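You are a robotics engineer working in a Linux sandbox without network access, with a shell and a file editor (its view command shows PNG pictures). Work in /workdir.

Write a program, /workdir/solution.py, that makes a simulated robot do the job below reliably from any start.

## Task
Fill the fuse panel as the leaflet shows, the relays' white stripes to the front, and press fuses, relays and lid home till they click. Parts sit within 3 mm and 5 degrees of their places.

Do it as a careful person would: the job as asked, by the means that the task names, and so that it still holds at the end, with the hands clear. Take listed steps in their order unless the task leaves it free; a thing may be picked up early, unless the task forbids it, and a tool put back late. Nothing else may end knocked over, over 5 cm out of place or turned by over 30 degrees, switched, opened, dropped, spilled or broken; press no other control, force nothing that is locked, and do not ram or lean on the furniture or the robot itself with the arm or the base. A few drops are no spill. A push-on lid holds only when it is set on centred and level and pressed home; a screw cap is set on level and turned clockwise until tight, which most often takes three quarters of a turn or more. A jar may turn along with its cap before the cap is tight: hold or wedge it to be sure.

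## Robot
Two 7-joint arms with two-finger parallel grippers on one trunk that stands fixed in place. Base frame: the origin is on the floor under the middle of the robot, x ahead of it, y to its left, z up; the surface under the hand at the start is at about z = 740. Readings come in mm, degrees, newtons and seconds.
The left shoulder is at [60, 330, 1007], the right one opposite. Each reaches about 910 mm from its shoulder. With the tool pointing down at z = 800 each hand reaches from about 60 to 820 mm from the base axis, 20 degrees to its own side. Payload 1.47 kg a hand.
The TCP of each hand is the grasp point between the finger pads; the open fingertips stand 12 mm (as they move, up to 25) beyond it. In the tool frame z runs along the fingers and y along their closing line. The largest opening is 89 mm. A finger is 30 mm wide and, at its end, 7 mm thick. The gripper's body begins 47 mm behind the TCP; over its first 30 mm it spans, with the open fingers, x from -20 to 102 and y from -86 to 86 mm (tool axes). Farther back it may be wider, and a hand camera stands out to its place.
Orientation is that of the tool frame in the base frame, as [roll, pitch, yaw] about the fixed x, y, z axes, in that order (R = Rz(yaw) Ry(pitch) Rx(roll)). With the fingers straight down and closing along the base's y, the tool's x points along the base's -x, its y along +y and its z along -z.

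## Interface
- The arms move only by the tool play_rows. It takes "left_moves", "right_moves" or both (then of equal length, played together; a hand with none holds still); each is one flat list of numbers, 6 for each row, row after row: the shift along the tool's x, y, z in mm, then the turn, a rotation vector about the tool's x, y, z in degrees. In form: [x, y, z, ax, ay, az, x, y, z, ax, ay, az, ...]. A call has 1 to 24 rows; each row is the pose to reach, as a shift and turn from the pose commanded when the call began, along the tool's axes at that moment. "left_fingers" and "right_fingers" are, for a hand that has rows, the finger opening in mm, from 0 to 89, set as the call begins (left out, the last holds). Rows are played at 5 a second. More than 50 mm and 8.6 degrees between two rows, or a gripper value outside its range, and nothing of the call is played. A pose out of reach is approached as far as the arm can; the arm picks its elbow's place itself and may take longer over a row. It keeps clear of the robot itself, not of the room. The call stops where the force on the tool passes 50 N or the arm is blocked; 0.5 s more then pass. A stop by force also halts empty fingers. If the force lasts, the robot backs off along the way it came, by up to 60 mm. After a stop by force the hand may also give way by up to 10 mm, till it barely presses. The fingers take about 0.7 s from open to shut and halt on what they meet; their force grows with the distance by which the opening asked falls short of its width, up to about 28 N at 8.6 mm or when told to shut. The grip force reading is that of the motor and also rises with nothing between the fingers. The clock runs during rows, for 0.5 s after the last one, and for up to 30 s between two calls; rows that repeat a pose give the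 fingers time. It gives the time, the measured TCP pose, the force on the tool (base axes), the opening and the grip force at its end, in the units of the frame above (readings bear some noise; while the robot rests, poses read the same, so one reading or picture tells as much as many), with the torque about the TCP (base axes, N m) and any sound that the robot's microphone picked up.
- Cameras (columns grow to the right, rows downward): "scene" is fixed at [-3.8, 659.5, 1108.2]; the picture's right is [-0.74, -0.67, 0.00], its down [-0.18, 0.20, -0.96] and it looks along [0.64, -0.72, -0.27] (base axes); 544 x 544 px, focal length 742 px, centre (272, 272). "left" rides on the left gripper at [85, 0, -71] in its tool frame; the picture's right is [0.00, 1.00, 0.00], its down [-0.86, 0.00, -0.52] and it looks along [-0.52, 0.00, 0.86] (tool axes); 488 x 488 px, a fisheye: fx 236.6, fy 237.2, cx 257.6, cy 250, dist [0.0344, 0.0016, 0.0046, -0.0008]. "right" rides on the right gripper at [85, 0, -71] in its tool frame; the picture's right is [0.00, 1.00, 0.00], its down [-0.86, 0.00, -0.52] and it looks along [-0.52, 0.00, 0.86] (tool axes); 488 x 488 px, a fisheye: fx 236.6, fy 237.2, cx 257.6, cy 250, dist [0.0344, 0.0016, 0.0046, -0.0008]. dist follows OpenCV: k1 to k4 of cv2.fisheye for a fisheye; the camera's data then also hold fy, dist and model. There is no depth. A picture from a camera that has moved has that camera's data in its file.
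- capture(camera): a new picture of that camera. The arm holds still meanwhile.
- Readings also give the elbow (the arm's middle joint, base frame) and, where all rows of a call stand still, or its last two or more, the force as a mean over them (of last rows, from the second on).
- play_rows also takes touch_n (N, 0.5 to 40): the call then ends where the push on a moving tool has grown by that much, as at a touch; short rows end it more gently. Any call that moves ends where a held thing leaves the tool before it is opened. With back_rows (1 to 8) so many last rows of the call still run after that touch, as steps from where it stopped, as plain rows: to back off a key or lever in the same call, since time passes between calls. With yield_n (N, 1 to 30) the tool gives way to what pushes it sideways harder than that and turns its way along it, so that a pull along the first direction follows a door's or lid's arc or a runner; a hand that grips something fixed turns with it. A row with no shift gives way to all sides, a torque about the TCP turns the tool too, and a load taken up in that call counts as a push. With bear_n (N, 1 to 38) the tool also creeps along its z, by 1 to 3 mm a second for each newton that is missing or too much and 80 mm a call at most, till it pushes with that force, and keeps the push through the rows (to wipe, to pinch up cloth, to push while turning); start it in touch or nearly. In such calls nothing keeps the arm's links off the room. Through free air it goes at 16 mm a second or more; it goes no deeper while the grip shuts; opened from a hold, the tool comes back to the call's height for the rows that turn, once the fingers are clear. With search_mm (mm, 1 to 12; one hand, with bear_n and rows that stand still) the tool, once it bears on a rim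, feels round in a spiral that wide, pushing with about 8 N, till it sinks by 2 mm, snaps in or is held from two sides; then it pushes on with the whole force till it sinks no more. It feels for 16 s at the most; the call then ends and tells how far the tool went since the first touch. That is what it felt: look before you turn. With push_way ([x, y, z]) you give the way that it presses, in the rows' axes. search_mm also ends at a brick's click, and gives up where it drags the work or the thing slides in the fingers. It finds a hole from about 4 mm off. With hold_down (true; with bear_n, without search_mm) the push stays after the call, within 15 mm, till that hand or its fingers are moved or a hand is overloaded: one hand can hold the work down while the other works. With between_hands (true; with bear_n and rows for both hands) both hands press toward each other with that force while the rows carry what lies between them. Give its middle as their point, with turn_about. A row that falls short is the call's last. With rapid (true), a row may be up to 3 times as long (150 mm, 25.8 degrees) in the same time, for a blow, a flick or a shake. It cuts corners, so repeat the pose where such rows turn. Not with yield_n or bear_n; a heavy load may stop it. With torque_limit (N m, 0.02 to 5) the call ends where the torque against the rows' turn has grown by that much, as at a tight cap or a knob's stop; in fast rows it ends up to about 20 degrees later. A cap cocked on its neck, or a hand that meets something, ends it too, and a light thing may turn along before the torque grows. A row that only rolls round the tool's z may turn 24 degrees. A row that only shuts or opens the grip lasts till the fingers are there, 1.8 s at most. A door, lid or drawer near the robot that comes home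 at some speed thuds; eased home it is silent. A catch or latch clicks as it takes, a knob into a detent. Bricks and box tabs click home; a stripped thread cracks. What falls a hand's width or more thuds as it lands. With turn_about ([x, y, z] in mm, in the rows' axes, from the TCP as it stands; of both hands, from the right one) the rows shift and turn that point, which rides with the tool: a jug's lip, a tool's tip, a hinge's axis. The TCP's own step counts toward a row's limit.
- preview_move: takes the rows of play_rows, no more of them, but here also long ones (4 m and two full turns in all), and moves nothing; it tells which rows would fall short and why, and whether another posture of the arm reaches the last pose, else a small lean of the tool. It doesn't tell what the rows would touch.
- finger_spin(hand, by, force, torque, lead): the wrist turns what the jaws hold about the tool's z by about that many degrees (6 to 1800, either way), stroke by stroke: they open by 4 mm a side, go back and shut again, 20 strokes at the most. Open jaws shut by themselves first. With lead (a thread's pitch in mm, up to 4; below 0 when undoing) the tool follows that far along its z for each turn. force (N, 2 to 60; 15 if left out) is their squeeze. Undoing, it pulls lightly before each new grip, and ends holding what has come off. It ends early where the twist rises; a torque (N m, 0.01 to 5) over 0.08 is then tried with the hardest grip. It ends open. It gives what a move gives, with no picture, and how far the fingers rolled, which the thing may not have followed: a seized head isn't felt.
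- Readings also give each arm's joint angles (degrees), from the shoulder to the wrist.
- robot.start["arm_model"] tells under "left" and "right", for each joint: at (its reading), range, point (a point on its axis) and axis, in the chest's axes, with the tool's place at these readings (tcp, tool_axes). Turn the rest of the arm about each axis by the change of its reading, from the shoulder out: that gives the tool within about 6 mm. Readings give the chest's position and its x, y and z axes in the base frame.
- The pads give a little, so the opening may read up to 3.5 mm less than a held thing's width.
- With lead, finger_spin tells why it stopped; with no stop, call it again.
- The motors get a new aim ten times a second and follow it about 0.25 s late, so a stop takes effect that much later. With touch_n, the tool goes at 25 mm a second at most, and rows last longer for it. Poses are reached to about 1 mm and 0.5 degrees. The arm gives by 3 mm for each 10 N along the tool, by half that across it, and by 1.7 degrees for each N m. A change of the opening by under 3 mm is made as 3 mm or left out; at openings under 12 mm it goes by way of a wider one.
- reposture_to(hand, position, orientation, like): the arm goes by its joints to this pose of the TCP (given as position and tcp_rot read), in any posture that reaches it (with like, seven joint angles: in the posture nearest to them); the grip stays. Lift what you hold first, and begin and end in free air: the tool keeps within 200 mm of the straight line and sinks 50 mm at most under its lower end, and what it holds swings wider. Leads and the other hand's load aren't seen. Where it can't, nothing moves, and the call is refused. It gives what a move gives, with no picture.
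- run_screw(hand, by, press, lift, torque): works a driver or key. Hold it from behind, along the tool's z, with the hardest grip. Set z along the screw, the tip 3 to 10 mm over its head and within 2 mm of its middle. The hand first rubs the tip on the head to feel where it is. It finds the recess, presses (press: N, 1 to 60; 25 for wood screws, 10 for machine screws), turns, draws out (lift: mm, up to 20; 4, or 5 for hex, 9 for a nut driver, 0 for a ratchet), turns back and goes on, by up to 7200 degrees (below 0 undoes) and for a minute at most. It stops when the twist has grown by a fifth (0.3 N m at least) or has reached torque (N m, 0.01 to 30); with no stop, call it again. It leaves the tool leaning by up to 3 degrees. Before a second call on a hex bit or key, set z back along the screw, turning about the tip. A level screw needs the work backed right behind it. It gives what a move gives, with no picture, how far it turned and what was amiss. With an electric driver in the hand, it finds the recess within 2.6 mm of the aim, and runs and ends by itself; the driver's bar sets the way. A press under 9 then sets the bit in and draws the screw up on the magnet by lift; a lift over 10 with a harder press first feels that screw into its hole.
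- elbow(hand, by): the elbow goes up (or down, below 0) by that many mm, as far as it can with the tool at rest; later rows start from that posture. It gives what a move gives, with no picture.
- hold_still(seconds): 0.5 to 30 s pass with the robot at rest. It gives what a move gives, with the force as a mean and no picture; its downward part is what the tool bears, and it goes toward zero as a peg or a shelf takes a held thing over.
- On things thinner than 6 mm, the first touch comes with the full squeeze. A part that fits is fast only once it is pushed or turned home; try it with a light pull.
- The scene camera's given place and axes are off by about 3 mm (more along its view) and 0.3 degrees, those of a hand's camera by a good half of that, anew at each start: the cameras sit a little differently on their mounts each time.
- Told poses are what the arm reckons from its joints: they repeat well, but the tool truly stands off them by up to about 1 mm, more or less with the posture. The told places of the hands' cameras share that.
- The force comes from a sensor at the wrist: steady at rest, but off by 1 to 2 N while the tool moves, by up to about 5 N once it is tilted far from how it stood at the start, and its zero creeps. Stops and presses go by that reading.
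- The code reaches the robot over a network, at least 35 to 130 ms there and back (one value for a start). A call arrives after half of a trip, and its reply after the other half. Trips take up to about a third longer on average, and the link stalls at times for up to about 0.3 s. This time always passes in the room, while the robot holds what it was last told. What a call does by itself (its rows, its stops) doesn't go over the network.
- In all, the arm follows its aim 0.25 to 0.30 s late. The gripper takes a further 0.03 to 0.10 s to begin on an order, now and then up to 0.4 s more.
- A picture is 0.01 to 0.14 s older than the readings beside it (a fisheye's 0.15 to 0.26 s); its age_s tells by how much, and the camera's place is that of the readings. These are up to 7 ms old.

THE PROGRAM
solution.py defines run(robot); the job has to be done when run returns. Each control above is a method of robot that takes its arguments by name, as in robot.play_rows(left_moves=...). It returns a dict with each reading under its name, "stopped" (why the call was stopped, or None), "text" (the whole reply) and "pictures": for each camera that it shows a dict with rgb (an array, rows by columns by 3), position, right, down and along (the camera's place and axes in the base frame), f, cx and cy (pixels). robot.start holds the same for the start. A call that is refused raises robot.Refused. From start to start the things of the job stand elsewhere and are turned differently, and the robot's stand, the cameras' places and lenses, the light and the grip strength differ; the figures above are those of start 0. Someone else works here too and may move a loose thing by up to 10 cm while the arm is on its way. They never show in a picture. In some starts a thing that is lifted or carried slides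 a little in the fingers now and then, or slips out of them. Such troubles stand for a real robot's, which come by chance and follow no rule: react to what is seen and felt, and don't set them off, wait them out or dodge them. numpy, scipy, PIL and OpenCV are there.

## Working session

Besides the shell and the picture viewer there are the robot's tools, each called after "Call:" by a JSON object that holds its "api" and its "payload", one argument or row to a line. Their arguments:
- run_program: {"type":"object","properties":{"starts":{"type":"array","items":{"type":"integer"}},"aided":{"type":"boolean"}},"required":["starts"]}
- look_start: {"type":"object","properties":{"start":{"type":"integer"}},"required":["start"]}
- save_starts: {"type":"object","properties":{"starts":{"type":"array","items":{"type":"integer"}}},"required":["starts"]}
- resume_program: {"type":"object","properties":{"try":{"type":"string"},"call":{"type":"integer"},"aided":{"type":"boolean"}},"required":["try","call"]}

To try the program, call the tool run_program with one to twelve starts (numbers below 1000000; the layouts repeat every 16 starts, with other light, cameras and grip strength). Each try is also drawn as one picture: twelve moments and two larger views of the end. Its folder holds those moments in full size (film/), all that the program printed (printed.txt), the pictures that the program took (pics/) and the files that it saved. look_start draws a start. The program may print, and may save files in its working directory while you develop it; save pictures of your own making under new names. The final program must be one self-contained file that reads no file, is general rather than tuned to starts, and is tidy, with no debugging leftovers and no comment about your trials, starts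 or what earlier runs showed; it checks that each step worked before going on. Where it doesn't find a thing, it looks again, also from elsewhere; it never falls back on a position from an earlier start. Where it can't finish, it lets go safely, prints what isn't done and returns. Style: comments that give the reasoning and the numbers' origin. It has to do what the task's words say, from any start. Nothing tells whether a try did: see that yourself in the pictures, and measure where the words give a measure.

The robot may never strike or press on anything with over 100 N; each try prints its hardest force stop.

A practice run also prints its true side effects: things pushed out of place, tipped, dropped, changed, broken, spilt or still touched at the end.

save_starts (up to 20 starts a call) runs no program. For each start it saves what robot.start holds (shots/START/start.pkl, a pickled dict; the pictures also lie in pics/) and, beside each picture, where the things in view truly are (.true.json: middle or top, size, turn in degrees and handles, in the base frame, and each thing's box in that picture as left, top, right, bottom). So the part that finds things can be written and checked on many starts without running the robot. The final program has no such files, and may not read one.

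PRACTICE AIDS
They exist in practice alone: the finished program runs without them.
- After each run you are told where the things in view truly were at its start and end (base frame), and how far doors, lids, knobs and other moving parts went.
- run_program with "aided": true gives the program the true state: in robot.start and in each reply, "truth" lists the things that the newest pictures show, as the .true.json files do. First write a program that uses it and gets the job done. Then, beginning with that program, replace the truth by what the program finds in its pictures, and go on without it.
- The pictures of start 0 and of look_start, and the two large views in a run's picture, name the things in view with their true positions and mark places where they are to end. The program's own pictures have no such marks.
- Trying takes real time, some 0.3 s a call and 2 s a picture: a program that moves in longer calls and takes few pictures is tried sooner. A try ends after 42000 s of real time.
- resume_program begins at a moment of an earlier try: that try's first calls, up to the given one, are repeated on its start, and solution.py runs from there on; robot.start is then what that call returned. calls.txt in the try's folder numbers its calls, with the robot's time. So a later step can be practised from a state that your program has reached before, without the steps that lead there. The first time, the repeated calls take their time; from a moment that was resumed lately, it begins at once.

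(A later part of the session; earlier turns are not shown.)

```bash
cd /workdir; cat src/60_job.py
```

```text
# ---------------------------------------------------------------------- the job

# Where to try next after a miss, in a part's hops: most often it is off to the back
# or front, because one camera tells a held part's distance least well.
HOPS = ((0, 0), (0, 1), (0, -1), (1, 0), (-1, 0), (0, 2), (0, -2),
        (1, 1), (-1, -1), (1, -1), (-1, 1))


def cheapest(options):
    """Of options that begin with their cost, the rest of the cheapest; None if there are none."""
    best = min(options, key=lambda option: option[0], default=None)
    return best and best[1:]


def nearest(hands, place):
    return min(hands, key=lambda hand: distance(place, hand.shoulder))


def home_of(kind, x, y, panel):
    return panel * Pose([x, y, GRIPS[kind].seat])


class Job:
    def __init__(self, robot):
        self.hands = [Hand(robot, "right"), Hand(robot, "left")]
        self.panel = None
        self.seated = []         # the parts that are home
        self.failed = []         # the fingertips' places in attempts to take the part in work
        self.lead = None         # where the part in work was last seen or let go

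    @property
    def overview(self):
        return [picture for hand in self.hands for picture in hand.overview]

    @property
    def solids(self):
        return self.seated + fixtures(self.panel)

    def only(self, hand):
        """Make room for one hand."""
        for other in self.hands:
            if other is not hand:
                other.park()
        return hand

    # ---- looking

    def look(self, hand, views):
        """Pictures from those views that there are, with the seated parts blanked out."""
        pictures = []
        for view in filter(None, views):
            self.only(hand)
            with suppress(Trouble):              # a picture from a little elsewhere does as well
                hand.travel(view, 0)
            pictures.append(hand.picture())
            for part in self.seated:
                pictures[-1].hide(part.hull(2))
        return pictures

    def survey(self, number):
        """Picture the workplace: at first from high up, then from lower and from other places."""
        for hand in self.hands:
            if number == 0:
                spots = [(610, y) for y in ((-450, -150) if hand.side < 0 else (250, 50))]
            else:
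                across = (-560, -380, -200) if hand.side < 0 else (330, 150, -30)
                spots = [(x, y + 45 * (number - 1))
                         for x, way in ((360, 1), (520, -1), (720, 1)) for y in across[::way]]
            height = 250 if number else 330
            views = [hand.view(np.array([*spot, TABLE_Z]), height) for spot in spots]
            hand.overview = self.look(hand, views)

    def look_round(self, hand, part):
        """New pictures of the table in front of a hand, to tell where there is room."""
        middle = np.clip(part.middle[1], -350, 120)
        return self.look(hand, [hand.view(np.array([530, middle + y, TABLE_Z]), 300, lean=4)
                                for y in (-130, 130)])

    def prepare(self):
        """Find the panel, and let each hand learn its camera's mount on it."""
        for number in range(3):
            self.survey(number)
            score, self.panel = max(map(search_panel, self.overview), key=lambda found: found[0])
            if score > .35 and all(self.calibrate(hand) for hand in self.hands[::-1]):
                return
        raise Trouble("the panel is nowhere to be seen")

    def calibrate(self, hand):
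        # Swinging and leaning the camera sets its mount's error apart from the panel's place.
        hand.panel = self.panel
        views = [hand.view(self.panel.p, 185, swing=swing, lean=lean)
                 for swing, lean in ((-45, 16), (0, 38), (0, 4), (45, 16))]
        done = hand.calibrate(self.look(hand, views))
        self.panel = hand.panel
        return done

    def find(self, kind, colour):
        """Look closely at each likely place; when none is left, survey anew and ask for less."""
        for number in range(4):
            if number:
                self.survey(number)
            places = [] if self.lead is None else [self.lead]
            if number or not places:
                seen = sightings(self.overview, kind, colour, self.panel, number > 0)
                places += [place for _, place in seen]
            best, least = None, .5 - .12 * number
            finds = (found for place in places for found in self.inspect(kind, colour, place))
            for sure, part in finds:
                # What could not be taken time and again is perhaps something else: it has to wait.
                if sure > least and self.misses(part) < number + (10 if sure > .9 else 2):
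                    best, least = part, sure
                if least > .7:
                    break
            if best:
                self.lead = best.middle
                return best
        raise Hopeless("it is nowhere to be seen")

    def misses(self, part):
        """How often the fingers went for this place in vain."""
        return sum(distance(tips.mean(0)[:2], part.middle[:2]) < 30 for tips in self.failed)

    def inspect(self, kind, colour, place):
        """Yield what parts of this sort lie at or near a place, each seen from several sides."""
        # The area takes in a part that has been moved by 100 mm or has bounced away.
        height, size = (230, 560) if kind == "lid" else (180, 320)
        hands = [hand for hand in self.hands if hand.view(place, height)]
        if not hands:
            return
        hand = nearest(hands, place)
        wide = self.look(hand, [hand.view(place, height)])
        area = Pose(place, spin(-90)), size, size
        spots = sightings(wide, kind, colour, self.panel, True, area)
        spots.sort(key=lambda spot: distance(spot[1], place) / 300 - spot[0])
        for _, spot in spots[:2]:
            # A top may glare and a side be lettered, so look at it from two sides too.
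            above, low, aside = hand.view(spot, height), height - 15, 80 * hand.side
            beside = hand.view(spot, low, aside) or hand.view(spot, low, -aside)
            if distance(spot[:2], hand.shoulder[:2]) < 560:
                lengthwise = hand.view(spot, low, beyond=70, lean=0)
            else:
                lengthwise = hand.view(spot, low, beyond=-90)
            if above and beside:
                first = wide if distance(spot[:2], place[:2]) < 50 else self.look(hand, [above])
                pictures = first + self.look(hand, [beside, lengthwise])
                yield examine(pictures, kind, colour, spot, self.panel)

    # ---- taking and setting down

    def hindrance(self, part, grasp, opening):
        """10 for each point of the gripper in something solid, 5 for each like attempt in vain."""
        tool = part.pose * grasp
        points, tips = tool.at(gripper_points(opening)), tool.at(fingertips(opening))
        return (10 * sum(solid.contains(points).sum() for solid in self.solids)
                + 5 * sum(distance(tips[:, None], old).min(1).max() < 9 for old in self.failed))

    def in_the_way(self, part, grasp, opening):
        """How many points of the gripper beside the panel lie where the pictures show no table."""
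        points = (part.pose * grasp).at(gripper_points(opening))
        return blocked(points[~over(self.panel, points, 0)], part.pictures)

    def can_take(self, hand, part, grasp):
        return (hand.can_work_at(part.pose * grasp)
                and self.hindrance(part, grasp, GRIPS[part.kind].opening) < 10)

    def approach(self, hand, part, grasp, opening):
        """Bring the open fingers round a part, to 3 mm above the grasp, which is given back.

        The part may have been moved meanwhile, so go in gently and look once more.
        """
        found_anew = self.misses(part) > 0
        self.failed.append((part.pose * grasp).at(fingertips(opening)))
        self.only(hand).travel(hand.raised(part.pose * grasp), opening)
        for corrections_left in (2, 1, 0):
            goal = part.pose * grasp
            if hand.feel_down(hand.pose.p[2] - goal.p[2] - 3, 5, 4):
                raise Trouble("the fingers met something on the way down")
            sight = np.linspace(part.middle, hand.pose.at(CAMERA), 40)[1:]
            if not corrections_left or any(solid.contains(sight).any() for solid in self.solids):
                break
            pictures = [hand.picture()]
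            pose, scores = search(part.shape, pictures, part.colour, part.pose, SEEN)
            # White turns grey in the hand's shade, so it shows by its edges alone.
            faded = part.colour in HUES and colour_share(part, pictures, part.colour) < .1
            if WEIGHTS @ scores < .75 or faded:
                if found_anew:                   # so it merely shows badly from here
                    break
                raise Trouble("it is no longer where it was seen")
            part.pose = refine(part.shape, pictures, pose, part.pose, SEEN)
            off = goal.inverse() * (part.pose * grasp)
            if abs(off.p[0]) < 2 and abs(off.p[1]) < 1.5 and abs(turn_vector(off.R)).max() < 4:
                break
            hand.move(hand.pose.moved(UP * 35), step=15)
            hand.move((part.pose * grasp).moved(UP * 38))
        return goal

    def pick(self, hand, part, grasp, rough_opening=None):
        """Take a part and lift it. Only in a proper grasp is it known how wide it has to read."""
        grip = GRIPS[part.kind]
        goal = self.approach(hand, part, grasp, rough_opening or grip.opening)
        if part.kind in HOLDERS and not part.upright:
            # A fallen fuse is so thin that the fingers have to feel for its floor.
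            hand.feel_down(8, 1.5, 3)
            hand.nudge(UP * 1.2)
        else:
            hand.nudge(UP * (goal.p[2] - hand.pose.p[2]))
        for picture in self.overview:
            picture.hide(part.hull(5))
        hand.grip(0)
        if hand.width < 2.5 if rough_opening else abs(hand.width - grip.width) > 2.5:
            raise Trouble(f"the fingers shut to {hand.width:.1f} mm")
        hand.least_width, self.failed = 2 if rough_opening else grip.width - 5, []
        # The pads centre the part between them and square it up.
        hand.load = part.placed(hand.pose.inverse().at(part.middle) * [1, 0, 1], grasp.R.T)
        # Slowly at first, so that a fuse leaves its holder behind.
        hand.play([hand.pose.moved(UP * rise) for rise in (2, 5, 9, 14, 20, 28)])

    def put_down(self, hand, spot, axes):
        """Set the load down on the table with the tool's axes as given, and let go."""
        load = hand.load
        goal = Pose([*(spot[:2] - (axes @ load.middle)[:2]), 0], axes)
        lowest = goal.at(np.vstack([load.hull(0), fingertips(hand.width)]))[:, 2].min()
        hand.travel(goal.moved(UP * (TABLE_Z + 40 - lowest)))
        start = hand.pose.p[2]
        touched = hand.feel_down(30, 5, 4) or hand.feel_down(33, 1.4, 3)
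        if not touched or start - hand.pose.p[2] < 22:       # it may have slid down by 18 mm
            raise Trouble("the table is not where it should be set down")
        self.lead = hand.pose.at(load.middle)
        hand.let_go()

    def free_spot(self, near, pictures, choices):
        """The nearest spot on the table and a choice, for which all poses are in reach and clear.

        choices(spot) yields (choice, [(hand, tool pose, opening), ...]).
        """
        spots = [np.array([x, y, TABLE_Z])
                 for x in range(430, 640, 35) for y in range(-540, 330, 35)]
        room, tight = grid(70, 70, 10).reshape(-1, 3) + 12 * UP, []
        for spot in sorted(spots, key=lambda spot: distance(spot, near)):
            if blocked(room + spot, pictures):
                continue
            for choice, poses in choices(spot):
                if all(hand.can_work_at(pose) for hand, pose, _ in poses):
                    count = sum(blocked(pose.at(gripper_points(opening)), pictures)
                                for _, pose, opening in poses)
                    if count == 0:
                        return spot, choice
                    if count <= 8:               # so few are mostly stains or shadows
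                        tight.append((count, spot, choice))
        if not tight:
            raise Trouble("there is no free place on the table to turn it")
        return cheapest(tight)

    def set_aside(self, hand, near, pictures):
        """Set the load down in the open. A fuse is tilted so that it settles on its flat side."""
        if hand.load.kind in HOLDERS:
            tilts = [tool_axes(0, lean) @ turn([roll, 0, 0])
                     for lean, roll in ((0, 0), (20, 0), (45, 0), (0, 30), (0, -30))]
            tilt = max(tilts, key=lambda axes: abs(axes[2] @ hand.load.pose.R[:, 1]))
        else:
            tilt = tool_axes(0, np.clip(lean_of(hand.pose.R), 0, 55))

        def choices(spot):
            axes = spin(heading(spot - hand.shoulder)) @ tilt
            yield axes, [(hand, Pose(spot + 30 * UP, axes), hand.width + 12)]

        self.put_down(hand, *self.free_spot(near, pictures, choices))

    # ---- setting a part right

    def direct_grasps(self, part, x, y):
        """Grasps of an upright part that also do for seating it, as (cost, hand, part, grasp)."""
        home = home_of(part.kind, x, y, self.panel)
        # Fuses and lid fit either way round; a relay's stripe has to come to the front.
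        for hand, angle in product(self.hands, (0,) if part.kind == "relay" else (0, 180)):
            same = part.placed(part.middle, part.pose.R @ spin(angle))
            for lean in LEANS:
                grasp = end_grasp(part.kind, lean)
                if hand.can_work_at(home * grasp) and self.can_take(hand, same, grasp):
                    _, camera, outward = hand.split(same.pose * grasp)
                    far = distance(same.middle, hand.shoulder)
                    yield lean + abs(camera - outward) / 20 + far / 50, hand, same, grasp
                    break

    def free_up(self, part):
        """Bring a part into the open, when it is hemmed in or too far for its proper grasp."""
        best = cheapest(
            (3 * self.hindrance(part, grasp, opening) + self.in_the_way(part, grasp, opening)
             + awkwardness + distance(part.middle, hand.shoulder) / 200, hand, grasp, opening)
            for awkwardness, grasp, opening in rough_grasps(part)
            for hand in self.hands if hand.can_work_at(part.pose * grasp))
        if not best:
            raise Hopeless("no hand reaches it")
        hand, grasp, opening = best
        pictures = self.look_round(hand, part)
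        self.pick(hand, part, grasp, opening)
        self.set_aside(hand, part.middle, pictures)
        hand.unwind()

    def right_relay(self, relay, x, y):
        """One step towards a relay that stands with its stripe to the front.

        Taken at one lean and set down at another, it is tipped by a quarter turn. Where it
        lies wrong for that, or stands already, it is only set down with another heading.
        """
        opening, rise = GRIPS["relay"].opening, relay.pose.R[2, 2]
        sideways = rise ** 2 < .5
        across = heading(relay.pose.R[:, 2 if sideways else 1])
        angles = (0, 180) if sideways else (0, 90, 180, 270)     # no pins between the pads
        grasps = [(hand, relay_grasp(relay, across + angle, lean), angle, lean)
                  for hand, angle, lean in product(self.hands, angles, (TIP_FROM, 5, 15, 25, 35))]
        grasps = [option for option in grasps if self.can_take(option[0], relay, option[1])]
        plain = [option for option in grasps if option[3] != TIP_FROM]
        if not plain:
            return self.free_up(relay)
        handiest = nearest([option[0] for option in grasps], relay.middle)
        relay.pictures += self.look_round(handiest, relay)
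        tipping = [(hand, grasp, angle, lean) for hand, grasp, angle, lean in grasps
                   if lean == TIP_FROM and rise < .5 and not (sideways and angle)
                   and not self.in_the_way(relay, grasp, opening)]
        hand, grasp, lean = cheapest(
            (self.in_the_way(relay, grasp, opening) + abs(lean) / 15 + (hand is not handiest),
             hand, grasp, lean) for hand, grasp, _, lean in tipping or plain)

        def choices(spot):
            """Ways to set it down from which its next step can be made."""
            outward = heading(spot - hand.shoulder)
            for swing in (0, 30, -30, 60, -60) + (() if tipping else (90, -90, 120, -120)):
                axes = tool_axes(outward + swing, TIP_TO if tipping else lean)
                turned = axes @ grasp.R.T
                stands = turned[2, 2] > .5
                after = relay.placed(spot + UP * (24.6 if stands else 13.7), turned)
                poses = [(hand, after.pose * grasp, opening)]
                if not tipping and not stands:
                    towards = heading(turned[:, 2]) if sideways else outward + swing
                    poses += [(hand, after.pose * relay_grasp(after, towards, TIP_FROM), opening)]
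                if tipping or not stands or any(self.direct_grasps(after, x, y)):
                    yield axes, poses

        spot, axes = self.free_spot(relay.middle, relay.pictures, choices)
        self.pick(hand, relay, grasp)
        self.put_down(hand, spot, axes)
        hand.unwind()

    def raise_fuse(self, fuse, x, y):
        """Take a lying fuse, pivot it upright in the fingers and seat it.

        No lean of the tool turns it by a full quarter with the fingers clear of the panel. So
        its blades are drawn over the back edge of a seated relay, and it turns between the pads.
        """
        grasp = flat_grasp(fuse, heading(fuse.pose.R[:, 2]))
        upright = end_grasp(fuse.kind, PIVOT_TO)
        seating = home_of(fuse.kind, x, y, self.panel) * upright
        able = [hand for hand in self.hands if hand.can_work_at(seating)]
        takers = [hand for hand in able if self.can_take(hand, fuse, grasp)]
        if not takers:
            return self.shift_fuse(fuse, able)
        hand = nearest(takers, fuse.middle)
        self.pick(hand, fuse, grasp)

        shape, relay = fuse.shape, SHAPES["relay"]
        edge = (home_of("relay", *SOCKETS[1][2:], hand.panel)
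                * Pose([0, relay.depth / 2, relay.height]))
        # The cap's way, behind and above that edge: the blades meet it 5 mm up from their tips.
        length = shape.height + shape.pins - 1.2
        before, after = np.radians([90 - PIVOT_LEAN, PIVOT_LEAN - PIVOT_EDGE])
        low = length * np.cos(before) - 5
        way = [(length * np.sin(before) + 4, low), (2, low + .15 * length),
               (-length * np.sin(after) - 3, length * np.cos(after) - .5)]
        axes, to_cap = tool_axes(self.panel.yaw + 90, PIVOT_LEAN), UP * (shape.height - 1.5)
        cap = hand.load.pose.at(to_cap)
        poses = [Pose(edge.at([0, back, up]) - axes @ cap, axes) for back, up in way]
        hand.travel(poses[0])
        for pose in poses[1:]:
            hand.move(pose, step=3)
        hand.rise()
        hand.load.pose = Pose(cap - upright.R.T @ to_cap, upright.R.T)
        self.seat(hand, x, y, PIVOTED)

    def shift_fuse(self, fuse, able):
        """Lay a fallen fuse down anew, so that an able hand can take it from its cap's side."""
        across = heading(fuse.pose.R[:, 2])
        grasps = [flat_grasp(fuse, across + angle) for angle in (0, 180)]
        best = cheapest((distance(fuse.middle, hand.shoulder), hand, grasp)
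                        for hand in self.hands for grasp in grasps
                        if self.can_take(hand, fuse, grasp))
        if not best:
            return self.free_up(fuse)
        hand, grasp = best
        opening = GRIPS[fuse.kind].opening

        def choices(spot):
            for towards, taker in product(range(-120, 121, 30), able):
                after = fuse.placed(spot + UP * fuse.shape.depth / 2, spin(towards + 90) @ LYING)
                setting, taking = after.pose * grasp, after.pose * flat_grasp(after, towards)
                yield setting.R, [(hand, setting, opening), (taker, taking, opening)]

        spot, axes = self.free_spot(fuse.middle, self.look_round(hand, fuse), choices)
        self.pick(hand, fuse, grasp)
        self.put_down(hand, spot, axes)
        hand.unwind()

    # ---- seating

    def porch(self, hand, x):
        """A pose in front of the panel, where the load shows against bare table."""
        load, options = hand.load, []
        for aside, y in product((0, -60, 60, -120, 120), (-150, -200)):
            pose = hand.raised(self.panel * Pose([x + aside, y, 0]) * load.pose.inverse())
            eye, corners = pose.at(CAMERA), pose.at(load.hull(6))
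            behind = eye + (corners - eye) * (TABLE_Z + 15 - eye[2]) / (corners[:, 2:] - eye[2])
            options.append(((not hand.reaches(pose), blocked(behind, self.overview)), pose))
        return cheapest(options)[0]

    def seat(self, hand, x, y, doubt):
        """Bring the load to its socket and press it home; after misses, measure it anew."""
        load, grip = hand.load, GRIPS[hand.load.kind]
        for presses in (4, 7, len(HOPS), len(HOPS)):
            hand.travel(self.porch(hand, x))
            hand.measure(doubt)
            home = home_of(load.kind, x, y, hand.panel)
            hover = (home * load.pose.inverse()).moved(UP * (grip.entry + 14))
            if not (-8 < lean_of(hover.R) < 60 and hand.reaches(hover, slack=12)):
                raise Trouble("it has turned in the fingers")
            hand.travel(hover)
            # Seen from here, socket and load share the errors of the arm and of the camera.
            seen = load.kind != "lid" and fit_panel(hand.picture(), hand.panel)
            if seen:
                home = Pose(home_of(load.kind, x, y, seen).p, home.R)
            doubt = self.feel_way_in(hand, home, presses)
            if doubt is None:
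                if not hand.clicked:
                    self.lead = home.at(load.shape.middle)
                    hand.let_go()
                    hand = self.push_home(hand, load.kind, x, y)
                self.seated.append(Part(load.kind, load.colour, home))
                hand.let_go()
                return hand.unwind()
        raise Trouble("it does not find its way in")

    def feel_way_in(self, hand, home, presses):
        """Press the load down at its home, then round it; gives None if it is in, else a doubt."""
        load, grip = hand.load, GRIPS[hand.load.kind]
        hops, start = list(HOPS), grip.entry + 11
        for number in range(presses):
            goal = home * Pose([*np.multiply(hops.pop(0), grip.hop), 0]) * load.pose.inverse()
            touch, inside = hand.press(goal, start, grip.entry, grip.probe)
            # A fuse that isn't in would fall over when it is let go.
            if hand.clicked or inside and (load.kind not in HOLDERS or hand.resisted()):
                return None
            hand.nudge(UP * (goal.p[2] + start - hand.pose.p[2]))
            # A miss tells the load's height, and with that its distance from the camera.
            error, start = (-6 if touch is None else touch) - grip.entry, grip.entry + 5
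            if inside or abs(error) > 5:
                return SLID
            if abs(error) > 1.2 and load.kind != "lid":
                sight = load.pose.p - CAMERA
                load.pose = load.pose.moved(sight * error / -(hand.pose.R @ sight)[2])
                hops = hops if number else list(HOPS)
        return PIVOTED

    def push_home(self, holder, kind, x, y):
        """The grip gave way before the click: push with shut fingers; gives the hand that did."""
        def goal(hand, lean):
            # Their lowest corner is ahead of a narrow top, so the far one clears the relays.
            height = SHAPES[kind].height + 19 * (kind == "lid")      # with its handle
            top = home_of(kind, x, y, hand.panel).at(UP * height)
            axes = tool_axes(self.panel.yaw + 90, lean)
            return Pose(top - axes @ [-14 if kind == "relay" else -8, 0, finger_length(0)], axes)

        best = cheapest((lean + 12 * (hand is not holder), hand, goal(hand, lean))
                        for hand, lean in product(self.hands, (2, 6) + LEANS)
                        if hand.can_work_at(goal(hand, lean)))
        if best:
            hand, pose = best
            start = GRIPS[kind].entry + 6
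            self.only(hand).travel(pose.moved(UP * start), 0)
            for _ in range(2):
                hand.press(pose, start, 3)
                if hand.clicked:
                    return hand
        raise Trouble("it does not click home")

    # ---- one part, from wherever it is to its place

    def advance(self, kind, colour, x, y):
        """Find the part and do the next thing that it needs."""
        part = self.find(kind, colour)
        direct = (part.upright or kind == "lid") and cheapest(self.direct_grasps(part, x, y))
        if direct:
            hand, part, grasp = direct
            self.pick(hand, part, grasp)
            self.seat(hand, x, y, TAKEN)
        elif kind == "lid":
            self.failed = []                     # it has no other grasp, so allow that one anew
            raise Trouble("no hand gets a grip on its handle")
        elif kind == "relay" and not part.askew:
            self.right_relay(part, x, y)
        elif kind in HOLDERS and part.flat:
            self.raise_fuse(part, x, y)
        else:
            self.free_up(part)

    def install(self, kind, colour, x, y):
        self.lead, self.failed, before = None, [], len(self.seated)
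        for _ in range(20):                      # an upturned relay alone needs up to five
            try:
                self.advance(kind, colour, x, y)
            except Hopeless:
                raise
            except Trouble as trouble:
                print(f"{colour} {kind}: {trouble}")
                self.recover()
            if len(self.seated) > before:
                return
        raise Trouble("too many attempts went wrong")

    def recover(self):
        """No load in the hands, and the fingers clear of everything."""
        for hand in self.hands:
            for attempt in range(4):
                try:
                    if hand.load and attempt < 3:
                        self.set_aside(hand, hand.pose.p - [60 * attempt, 0, 0], self.overview)
                    if hand.lost_at is not None:
                        self.lead, hand.lost_at = np.append(hand.lost_at[:2], TABLE_Z + 20), None
                    elif hand.load or hand.pose.p[2] < CRUISE_Z - 20 and hand.width > 5:
                        hand.load = None
                        hand.grip(min(hand.width + 8, 89))
                    hand.park()
                    break
                except Trouble as trouble:
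                    print(f"While clearing the {hand.name} hand: {trouble}")


def run(robot):
    job = Job(robot)
    steps = SOCKETS + [("lid", "dark", 0, 0)]
    try:
        job.prepare()
        while steps:
            job.install(*steps[0])
            steps.pop(0)
    except Trouble as trouble:
        left = ", ".join(f"{colour} {kind}" for kind, colour, *_ in steps)
        print(f"Stopped: {trouble}. Not fitted: {left}.")
    job.recover()
```

```bash
cd /workdir; cat src/50_hand.py
```

```text
# ---------------------------------------------------------------------- the hands

# From arm_model: the last wrist joint is 247 mm behind the TCP, the one before it 76 mm
# beside that, and the stretched arm spans 649 mm. The rest is kept for the elbow.
WRIST_BACK, WRIST_ASIDE, ARM_SPAN = 247.0, 76.0, 632.0
SHOULDER_OVER = 125.0                      # joint 1 is under 100 unless the upper arm has flipped
CRUISE_Z = CLEAR_Z + 50                    # a relay's pins hang 42 mm below the TCP, the lid 72
PUSH_N = 42.0                              # fits take up to about 35 N, and a call stops at 50
STIFFNESS = 1.15                           # N/mm, as read when the arm pushes down
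GIVE = .27                                 # mm/N: a sideways step that takes a force off


def fingertips(opening):
    """The corners of the fingers' ends, in the tool frame."""
    return np.array([(x, side * (opening / 2 + y), finger_length(opening))
                     for x in (-15, 15) for side in (-1, 1) for y in (0, 7)])


def gripper_points(opening):
    """Points all over the gripper, in the tool frame, with a few mm to spare."""
    tip, half = finger_length(opening), opening / 2
    fingers = [(x, side * (half + y), tip - z) for x in range(-15, 16, 5) for side in (-1, 1)
               for y, z in ((2, 0), (9, 0), (10, 14), (18, 20), (26, 40), (42, 60))]
    ribs = ((-25, 60, -47), (30, 60, -47), (70, 28, -45), (108, 28, -45), (118, 28, -80),
            (-45, 50, -90), (-50, 40, -130))     # across body and camera: x, half width, z
    body = [(x, y, z) for x, wide, z in ribs for y in np.linspace(-wide, wide, 5)]
    return np.array(fingers + body)


class Hand:
    def __init__(self, robot, name):
        self.robot, self.name = robot, name
        self.side = 1 if name == "left" else -1
        self.shoulder = np.array([60.0, 330.0 * self.side, 1007.0])
        self.rest = Pose([420, self.side * 570, 1000], tool_axes(self.side * 35, 10))
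        self.mount = np.zeros(6)         # its camera's error, see calibrate
        self.table = self.panel = None   # the table's colour and the panel's pose, as it sees them
        self.empty = None                # a plan of the empty panel's top
        self.overview = []               # pictures of its half of the workplace
        self.load = None                 # the part that it holds, posed in the tool frame
        self.least_width = 0             # with the fingers nearer than this, the load is gone
        self.lost_at = None              # where a load slipped out
        self.clicked = False             # whether a fit was heard to snap
        self.tare = np.zeros(3)          # the force that it read in free air before a push
        self.read(robot.start)

    def read(self, reply):
        def value(key):
            return np.array(reply[f"{self.name}_{key}"], float)

        axes = Rotation.from_euler("xyz", value("tcp_rot"), degrees=True).as_matrix()
        self.pose = Pose(value("position"), axes)
        self.force, self.joints = value("wrist_force"), value("joint angles")
        self.width, self.stopped = float(value("width")), reply["stopped"]
        self.clicked |= "snap" in reply["text"]

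    def call(self, control, **arguments):
        try:
            self.read(getattr(self.robot, control)(**arguments))
        except self.robot.Refused as refusal:
            raise Trouble(f"the robot refused: {refusal}") from refusal

    # ---- where it can go

    def split(self, pose):
        """An orientation as a tilt (rotation vector) and the camera's heading before it.

        Also gives the heading from the shoulder to the wrist: with the camera on that
        side, joint 7 is in the middle of its range.
        """
        fingers = pose.R[:, 2]
        tilt = unit(np.cross(-UP, fingers)) * np.degrees(np.arccos(np.clip(-fingers[2], -1, 1)))
        outward = heading(pose.p - WRIST_BACK * fingers - self.shoulder)
        return tilt, outward + wrap(heading(turn(-tilt) @ pose.R[:, 0]) - outward), outward

    def reaches(self, pose, least=150, slack=0):
        """Whether the arm gets there, with room in joint 7, clear of leaflet and parked hand.

        least is the span to which the arm may fold; under 260 its elbow has to swing aside.
        """
        fingers = pose.R[:, 2]
        wrist = pose.p - WRIST_BACK * fingers - self.shoulder
        lengthwise = wrist @ fingers
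        span = np.hypot(lengthwise, distance(wrist, lengthwise * fingers) - WRIST_ASIDE)
        _, camera, outward = self.split(pose)
        # A lean across the arm rolls joint 5, and joint 7 has to make up for it.
        off = abs(camera - outward)
        roll = max(off, off + 1.15 * lean_of(pose.R) * np.sin(np.radians(off)))
        # The camera's far end comes nearest to the leaflet, which leans back by 35 degrees.
        nose = pose.at([120, 0, -60])
        beside, behind, _ = self.panel.inverse().at(nose) if self.panel else np.zeros(3)
        clear = behind < LEAFLET_BEHIND + .7 * (nose[2] - TABLE_Z) or abs(beside) > LEAFLET_HALF
        return (least < span < ARM_SPAN + slack and off < 130 and roll < 150 and clear
                and self.side * pose.p[1] > -330 - slack)

    def raised(self, pose):
        """The pose, lifted so far that gripper and load pass over everything on the table."""
        height = CRUISE_Z + (35 if self.load and self.load.kind == "lid" else 0)
        return pose.moved(UP * max(0, height - pose.p[2]))

    def can_work_at(self, pose):
        return self.reaches(pose) and self.reaches(self.raised(pose))

    # ---- moving

    def path(self, goal, step):
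        """Poses on a straight line to the goal, turning the way joint 7 allows."""
        tilt, camera, outward = self.split(self.pose)
        wound = outward + self.side * self.joints[6]
        camera = wound + wrap(camera - wound)
        new_tilt, new_camera, _ = self.split(goal)
        angle = np.hypot(distance(new_tilt, tilt), new_camera - camera)
        count = int(max(distance(goal.p, self.pose.p) / step, angle / 7.5)) + 1  # a row takes 8.6
        return [Pose(self.pose.p + share * (goal.p - self.pose.p),
                     turn(tilt + share * (new_tilt - tilt))
                     @ tool_axes(camera + share * (new_camera - camera), 0))
                for share in np.arange(1, count + 1) / count]

    def play(self, poses, fingers=None, **options):
        """One call. Rows count from the commanded pose, which in free air is the read one."""
        steps = [self.pose.inverse() * pose for pose in poses]
        options[self.name + "_moves"] = [float(number) for step in steps
                                         for number in (*step.p, *turn_vector(step.R))]
        if fingers is not None:
            options[self.name + "_fingers"] = float(fingers)
        self.call("play_rows", **options)
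        if self.load and self.width < self.least_width:
            self.lost_at, self.load = self.pose.at(self.load.middle), None
            raise Trouble("it slipped out of the fingers")

    def nudge(self, shift):
        """A small shift; the second row lets the arm settle."""
        self.play([self.pose.moved(shift)] * 2)

    def grip(self, opening):
        self.play([self.pose] * 4, opening)      # the fingers take up to 0.7 s

    def move(self, goal, fingers=None, step=40.0, **options):
        """Go to a pose through free air and come to rest there."""
        may_unwind = goal.p[2] > CRUISE_Z - 5
        for _ in range(5):
            poses = self.path(goal, step)
            self.play((poses + poses[-1:])[:24], fingers, **options)
            if self.stopped:
                trouble = Trouble(f"the {self.name} hand was stopped: {self.stopped}")
                if self.load:
                    self.grip(0)                 # tells whether the load is still there
                raise trouble
            if may_unwind and abs(self.joints[0]) > SHOULDER_OVER and self.pose.p[2] > CRUISE_Z - 5:
                self.unwind()
                may_unwind = False
            off = self.pose.inverse() * goal
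            if np.linalg.norm(off.p) < 2 and np.linalg.norm(turn_vector(off.R)) < 1:
                return
        raise Trouble(f"the {self.name} hand does not get to {goal.p.round()}")

    def rise(self):
        if self.raised(self.pose).p[2] > self.pose.p[2] + 8:
            self.move(self.raised(self.pose), step=15)

    def travel(self, goal, fingers=None):
        """Up, across and down to a pose; down gently, for something may have fallen there."""
        self.rise()
        self.move(self.raised(goal), fingers, step=30 if self.load else 40)
        if self.pose.p[2] > goal.p[2] + 2:
            self.move(goal, step=5, touch_n=10)

    def feel_down(self, depth, step, force):
        """Lower the tool, but stop at a touch; tells whether there was one."""
        count = int(np.ceil(depth / step))
        self.play([self.pose.moved(-UP * depth * (row + 1) / count) for row in range(count)],
                  touch_n=force)
        return bool(self.stopped)

    def unwind(self):
        """The arm may go on with its wrist or its shoulder flipped over: set that right."""
        if (abs(self.joints[[0, 2, 4]]) < [SHOULDER_OVER, 75, 75]).all() and self.joints[5] > 5:
            return
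        # It has most room for that at its own side. If refused even there, it goes on as it is.
        for start in (self.pose.moved(UP * max(0, 930 - self.pose.p[2])), self.rest):
            self.play(self.path(start, 30)[:24])
            place = [520.0, float(np.clip(self.pose.p[1], -400, 400)), 950.0]
            outward = heading(place - self.shoulder)
            angles = Rotation.from_matrix(tool_axes(outward, 10)).as_euler("xyz", degrees=True)
            elbow_up = [float(-self.side * outward), 20, 0, 110, 0, 45, 0]
            with suppress(Trouble):
                return self.call("reposture_to", hand=self.name, position=place,
                                 orientation=angles.tolist(), like=elbow_up)

    def park(self):
        """Out of the other hand's way, and clear of the work."""
        if distance(self.pose.p, self.rest.p) > 10:
            self.travel(self.rest)
            self.unwind()
            self.travel(self.rest)

    def let_go(self):
        if self.load:
            opening, self.load = max(GRIPS[self.load.kind].opening, self.width + 7), None
            self.grip(opening)
        self.rise()

    # ---- pressing

    def press(self, goal, start, entry, probe=PUSH_N):
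        """Lower the tool from start mm above a goal till something clicks, or holds out.

        The arm gives sideways under a push, which would pivot a part in the fingers, so each
        step makes up for that. What hasn't given way at the probing force is pushed no further.
        Gives the height of the first touch, and whether the thing went in.
        """
        self.move(goal.moved(UP * start), step=10)
        self.clicked, self.tare = False, self.force
        floor = PANEL_Z + .5 - goal.at(fingertips(self.width))[:, 2].min()
        touch, anchor, yielded, last = None, None, np.zeros(2), 0
        for _ in range(60):
            force, off = self.force - self.tare, self.pose.p - goal.p
            touch = off[2] if touch is None and force[2] > 1.8 else touch
            anchor = off if anchor is None and force[2] > 8 else anchor
            inside = touch is not None and (off[2] < touch - .6 or off[2] < entry - 6)
            # The click comes 3 mm before home; with the tool much lower, the grip is only sliding.
            if (self.clicked or self.stopped or force[2] > (PUSH_N if inside else probe)
                    or off[2] < max(floor, min(touch or 0, 6) - 5.5)):
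                break
            if touch is None:
                sideways = np.clip(-.6 * off[:2], -.6, .6) * (off[2] > entry + 2)
            else:
                # Yield to the funnel, then hold that place; and foresee what the next step needs.
                sideways = GIVE * force[:2] + (0 if anchor is None else .7 * (anchor - off)[:2])
                sideways += (yielded + sideways) * np.clip(force[2] - last, 0, 2) / max(force[2], 5)
                yielded += sideways
            last = force[2]
            down = 2.5 if touch is None and off[2] > entry + 5 else 1.7      # 1.7 mm adds 2 N
            self.play([self.pose.moved([*sideways, -down])])
        if not self.stopped:                     # take the push off the way it came on
            self.nudge([*-.8 * yielded, .85 * force[2] / STIFFNESS])
        for _ in range(3):
            force = self.force - self.tare
            if force[2] < 2.5:
                break
            self.play([self.pose.moved([*GIVE * force[:2], .7 * force[2] / STIFFNESS])])
        return touch, inside

    def resisted(self):
        """After a press: whether the load holds out against a pull of about 3 N."""
        self.nudge(UP * ((self.force - self.tare)[2] + 3.5) / STIFFNESS)
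        pull = -(self.force - self.tare)[2]
        self.nudge(-UP * max(pull, 0) / STIFFNESS)
        return pull > 1.3

    # ---- seeing

    def picture(self):
        # A picture is 0.2 s old, and the arm still creeps by half a mm after a move.
        self.call("hold_still", seconds=.5)
        data = self.robot.capture(camera=self.name)["pictures"][self.name]
        picture = Picture(data, self.pose, self.width, self.mount)
        table = relate_to_table(picture, self.table)
        self.table = table if self.table is None else self.table
        if self.empty is not None:
            discount_panel(picture, self.panel, self.empty)
        return picture

    def view(self, target, height, aside=0, beyond=0, swing=0, lean=16):
        """A pose with the camera so far above a target, to its left and beyond it; or None.

        The fingers hide what lies more than 27 degrees behind the tool's axis, so where the
        arm needs a greater lean to get there, the camera looks from the near side.
        What lies near the shoulder is seen from farther beyond it.
        """
        towards = heading(target - self.shoulder) + swing
        leans = sorted(range(0, 57, 4), key=lambda angle: abs(angle - lean))
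        for least, further, tried in product((260, 150), (0, 35, 70), leans):
            axes = tool_axes(towards, tried)
            ahead = min(beyond + further, height * np.tan(np.radians(20 - tried)))
            pose = Pose(target + spin(towards) @ [ahead, aside, height] - axes @ CAMERA, axes)
            pose = pose.moved(UP * max(0, CLEAR_Z + 32 - pose.p[2]))
            if self.reaches(pose, least):
                return pose
        return None

    def calibrate(self, pictures):
        """Find the camera mount's error and the panel's pose; tells whether that worked.

        The panel has to lie alike in all these close pictures. And the fingers have to show
        where they are, for a load is centred between them.
        """
        seen = [(picture, fit_panel(picture, self.panel)) for picture in pictures]
        seen = [(picture, picture.pose.inverse() * pose) for picture, pose in seen if pose]
        if len(seen) < 3:
            return False
        column = np.median([picture.finger_column() for picture in pictures + self.overview])

        def misfit(x):
            # Weights: a mount is good to 3 mm and 0.25 degrees, a told pose to 0.5 and 0.15.
            errors = [x[:3] / 3, x[3:6] / .25]
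            for picture, local in seen:
                picture.remount(x[:6])
                pose = picture.pose * local
                fingers = picture.project(picture.tool.at([15, 0, finger_length(0) - 3.5]))
                errors += [(pose.p - [x[6], x[7], PANEL_Z]) / .5,
                           turn_vector(pose.R @ spin(-x[8])) / .15, [(fingers[0] - column) / .3]]
            return np.concatenate(errors)

        x = least_squares(misfit, [0] * 6 + [*self.panel.p[:2], self.panel.yaw], loss="soft_l1").x
        self.mount, self.panel = x[:6], Pose([x[6], x[7], PANEL_Z], spin(x[8]))
        for picture in pictures + self.overview:
            picture.remount(self.mount)
        self.empty = np.median([panel_top(picture, self.panel)[0] for picture in pictures], 0)
        for picture in self.overview:
            discount_panel(picture, self.panel, self.empty)
        return True

    def measure(self, doubt):
        """See how the load sits in the fingers now: it can slide and pivot between the pads.

        One camera tells distance and pitch poorly, so the grasp tells those as long as that fits.
        """
        load, pictures = self.load, [self.picture()]
        expected, axes = self.pose * load.pose, spin(self.pose.yaw)
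        colour = load.colour if load.colour in HUES else "shaded"
        for spread in DOUBTS[DOUBTS.index(doubt):]:
            pose, scores = search(load.shape, pictures, colour, expected, spread, axes)
            if WEIGHTS @ scores > (.8 if spread is SLID else 1.5):       # a good fit scores 2 to 3
                pose = refine(load.shape, pictures, pose, expected, spread, axes)
                load.pose = self.pose.inverse() * pose
                return
```

```bash
cd /workdir; cat src/30_panel.py; ls runs/042_start402 runs/042_start402/pics | head -40; cat tools/u.py
```

```text
# ---------------------------------------------------------------------- the panel
# Panel and parts have x to the right, y to the back and z up. The panel's origin is
# the middle of its top. All sizes were measured in rectified close-up pictures.

PANEL_Z = 776.0
LEAFLET_BEHIND = 140.0     # from this far behind the panel's middle, the leaflet leans back
LEAFLET_HALF = 340.0       # and it ends within this to either side

# The leaflet's steps 2 to 5, in its order: kind, colour, and the socket's x and y.
# The panel's print bears the same colours, and it is found by them.
SOCKETS = (
    [("relay", colour, x, 30.3) for colour, x in (("grey", -66), ("black", 0), ("green", 66))]
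    + [("maxi", "green", 75, -11.5), ("maxi", "blue", 75, -38.5)]
    + [("blade", colour, x, y)
       for y, colours in ((-11.5, ("red", "orange", "yellow", "blue")),
                          (-38.5, ("blue", "white", "red", "yellow")))
       for x, colour in zip((-83, -49, -15, 19), colours)])

# The frame printed round a socket: half width, half depth, and the line's thickness.
# It is white round a relay and has the fuse's colour round a fuse.
FRAMES = {"blade": (11.45, 3.9, 2.2), "maxi": (16.65, 5.9, 2.4), "relay": (16.3, 16.2, 1.3)}
INKS = {"red": (200, 50, 45), "orange": (230, 140, 50), "yellow": (235, 205, 50),
        "blue": (55, 100, 190), "green": (50, 160, 70), "white": (235, 235, 235)}
# Mixes of R, G and B in which a frame stands out but the white text beside it doesn't.
INK_MIXES = {"red": (1, -.7, -.3), "orange": (.8, 0, -1), "yellow": (.3, .5, -1),
             "blue": (-.8, 0, 1), "green": (-.8, 1, -.2), "white": (.3, .4, .3)}


def search_panel(picture):
    """Match a drawing of the panel's top against the table; gives a score and a pose."""
    def features(rgb):
        red, green, blue = np.moveaxis(rgb, -1, 0)
        mixes = [red - green, .35 * (red + green) - .7 * blue, .1 * (red + green + blue)]
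        return cv2.GaussianBlur(np.dstack(mixes), (0, 0), 1)

    x, y, _ = np.moveaxis(grid(208, 108, .5), -1, 0)
    drawing = np.full(x.shape + (3,), 50, np.float32)
    for kind, colour, sx, sy in SOCKETS:
        width, depth, line = FRAMES[kind]
        on_frame = abs(np.maximum(abs(x - sx) - width, abs(y - sy) - depth)) < line / 2
        drawing[on_frame] = INKS["white" if kind == "relay" else colour]
        if kind != "relay":                      # the caption, as a grey bar
            drawing[(abs(x - sx) < 13) & (abs(y - sy + depth + 5) < 2.2)] = 140
    drawing = features(cv2.resize(drawing, None, fx=.25, fy=.25, interpolation=cv2.INTER_AREA))

    found = []
    for yaw in range(-130, -49, 4):              # its front faces the robot, more or less
        area = Pose([650, -60, PANEL_Z], spin(yaw))
        plan = features(picture.plan(area, 900, 560, 2))
        plan[::2, ::2] += 2                      # else a blank area may match by rounding errors
        match = cv2.matchTemplate(plan, drawing, cv2.TM_CCOEFF_NORMED)
        _, score, _, spot = cv2.minMaxLoc(match)
        shift = (np.array(spot) - (np.array(match.shape[::-1]) - 1) / 2) * [2, -2]
        found.append((score, area * Pose([*shift, 0])))
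    return max(found, key=lambda entry: entry[0])


def frame_pieces():
    """Short pieces of the printed frames: middles, normals, colour mixes, thicknesses."""
    pieces = []
    for kind, colour, x, y in SOCKETS:
        width, depth, line = FRAMES[kind]
        mix = INK_MIXES["white" if kind == "relay" else colour]
        for side in range(4):
            normal, along = level(90 * side), level(90 * side + 90)
            out, half = (depth, width) if side % 2 else (width, depth)
            count = max(1, int(half // 4))
            for offset in 6 * (np.arange(count) - (count - 1) / 2):
                pieces.append(([x, y, 0] + out * normal + offset * along, normal, mix, line))
    return [np.array(column) for column in zip(*pieces)]


def fit_panel(picture, pose):
    """The panel's pose as this picture has it, from a guess good to 4 mm; or None.

    The middle of a printed line is not shifted by blur, so the fit is good to about
    a tenth of a pixel. Hidden pieces show no line and drop out; a fifth has to remain.
    """
    middles, normals, mixes, lines = frame_pieces()
    along, index = np.cross(UP, normals), np.arange(len(middles))
    taps = np.linspace(-2.4, 2.4, 25) / (lines[:, None] / 2)     # 0.2 mm apart
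    ridge = (1 - taps ** 2) * np.exp(-taps ** 2 / 2)
    ridge = unit(ridge - ridge.mean(1, keepdims=True))
    for reach in (5, 2, 1.2):
        across = np.arange(-reach - 2.4, reach + 2.41, .2)
        points = (middles[:, None, None] + across[:, None, None] * normals[:, None, None]
                  + np.linspace(-2, 2, 5)[:, None] * along[:, None, None])
        profiles = np.einsum("ntsc,nc->nt", picture.at(pose.at(points)), mixes)
        windows = np.lib.stride_tricks.sliding_window_view(profiles / 5, 25, 1)
        response = np.einsum("ntk,nk->nt", windows, ridge)
        best, fraction, peaked = peaks(response)
        strength = response[index, best]
        # A line is well above the grain, and its profile correlates with the ridge by 0.7.
        good = peaked & (strength > 25) & (strength > .7 * 5 * windows[index, best].std(1))
        if good.sum() < 25:
            return None
        seen = (middles + (across[12 + best] + .2 * fraction)[:, None] * normals)[good]
        pixels = picture.project(pose.at(seen))
        way = unit(picture.project(pose.at(seen + along[good])) - pixels)[:, ::-1] * [-1, 1]

        def misfit(change):
            tried = pose.moved(change[:3], change[3:])
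            off = ((picture.project(tried.at(middles[good])) - pixels) * way).sum(1)
            return np.append(off, 10 * tried.R[:2, 2])           # the panel lies about level

        fit = least_squares(misfit, np.zeros(6), loss="cauchy", f_scale=.15 * reach)
        pose = pose.moved(fit.x[:3], fit.x[3:])
    return pose if (abs(fit.fun) < .3).sum() >= 22 else None
runs/042_start402:
P.pkl
S.pkl
calls.txt
film
film.png
pics
printed.txt
solution.py
trace.txt

runs/042_start402/pics:
000_left.json
000_left.png
000_right.json
000_right.png
000_scene.json
000_scene.png
009_right.json
009_right.png
013_right.json
013_right.png
023_left.json
023_left.png
026_left.json
026_left.png
030_left.json
030_left.png
035_left.json
035_left.png
038_left.json
038_left.png
042_left.json
042_left.png
049_right.json
049_right.png
053_right.json
053_right.png
057_right.json
057_right.png
import sys,glob,pickle; sys.path.insert(0,'/workdir/tools')
from sheet import sheet
for _f in sorted(glob.glob('/workdir/src/*.py')): exec(compile(open(_f).read(),_f,'exec'))
np.set_printoptions(precision=3,suppress=True,linewidth=200)
def up(i,k): return cv2.resize(i,None,fx=k,fy=k,interpolation=cv2.INTER_CUBIC)
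def gam(i,g=0.6): return (255*(np.clip(i,0,255)/255.)**g).astype(np.uint8)
def u8(i): return np.ascontiguousarray(np.clip(i,0,255).astype(np.uint8))
def load(path):
    d=pickle.load(open(path if path.endswith('pkl') else path+'/D.pkl','rb')); out=[]
    for e in d['D']:
        p=Picture(e,Pose(*e['tool']),e['width'],e.get('mount',d['mount'][e['hand']])); p.tag=e['tag']; p.hand=e['hand']; p.e=e; out.append(p)
    known={}
    for p in out:
        t=relate_to_table(p,known.get(p.hand)); known.setdefault(p.hand,t)
    return out,d
RUNS=sorted(glob.glob('/workdir/runs/015_*'))+['/workdir/runs/014_start9']
def overlay(p,shape,poses,k=5,r=32,cols=((255,255,0),(0,255,255),(255,0,255))):
    c=p.project(poses[0].at(shape.middle)); c=np.clip(c.round().astype(int),r,488-r)
    im=np.ascontiguousarray(gam(up(p.rgb[c[1]-r:c[1]+r,c[0]-r:c[0]+r],k),.75))
    for pose,col in zip(poses,cols):
        eye=pose.inverse().at(p.pose.p)
        for a,b in shape.ends:
            if not shape.shows((a+b)/2,eye): continue
            X=a+np.linspace(0,1,7)[:,None]*(b-a); u=(p.project(pose.at(X))-(c-r)+.5)*k-.5
            for q in u: cv2.circle(im,tuple(int(v*16) for v in q),12,col,-1,cv2.LINE_AA,4)
    return im
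def label(im,t):
    im=np.ascontiguousarray(im); cv2.putText(im,t,(3,12),0,.42,(0,0,0),3); cv2.putText(im,t,(3,12),0,.42,(255,255,255),1); return im
def _all(path):
    out=[]
    with open(path,'rb') as f:
        while True:
            try: out.append(pickle.load(f))
            except EOFError: return out
class Run:
    def __init__(s,n):
        s.dir=glob.glob('/workdir/runs/%s*'%n)[0]; s.E=_all(s.dir+'/P.pkl'); s.S=_all(s.dir+'/S.pkl')
    def __getitem__(s,k):
        e=dict(s.E[k]); e['rgb']=cv2.imdecode(np.frombuffer(e['rgb'],np.uint8),1)
        p=Picture(e,Pose(*e['tool']),e['width'],e['mount']); relate_to_table(p,e['table']); p.e=e; p.k=k; p.tag=e['tag']; return p
    def fits(s,k): return [(w,Pose(*a),Pose(*b),sc) for kk,w,a,b,sc in s.S if kk==k]
    def ks(s,tag): return [k for k,e in enumerate(s.E) if e['tag'].endswith(tag)]
COL=dict(red=(255,0,0),blue=(0,80,255),green=(0,255,0),yellow=(255,255,0),orange=(255,128,0),grey=(110,110,110),white=(145,145,145))
def paint(p):
    o=np.zeros_like(p.rgb)
    for c,v in COL.items(): o+=np.nan_to_num(likeness(p,c))[...,None]*v
    o[p.clear<.5]=p.rgb[p.clear<.5]*[1,.5,1]+[30,0,30]
    return u8(o)
```

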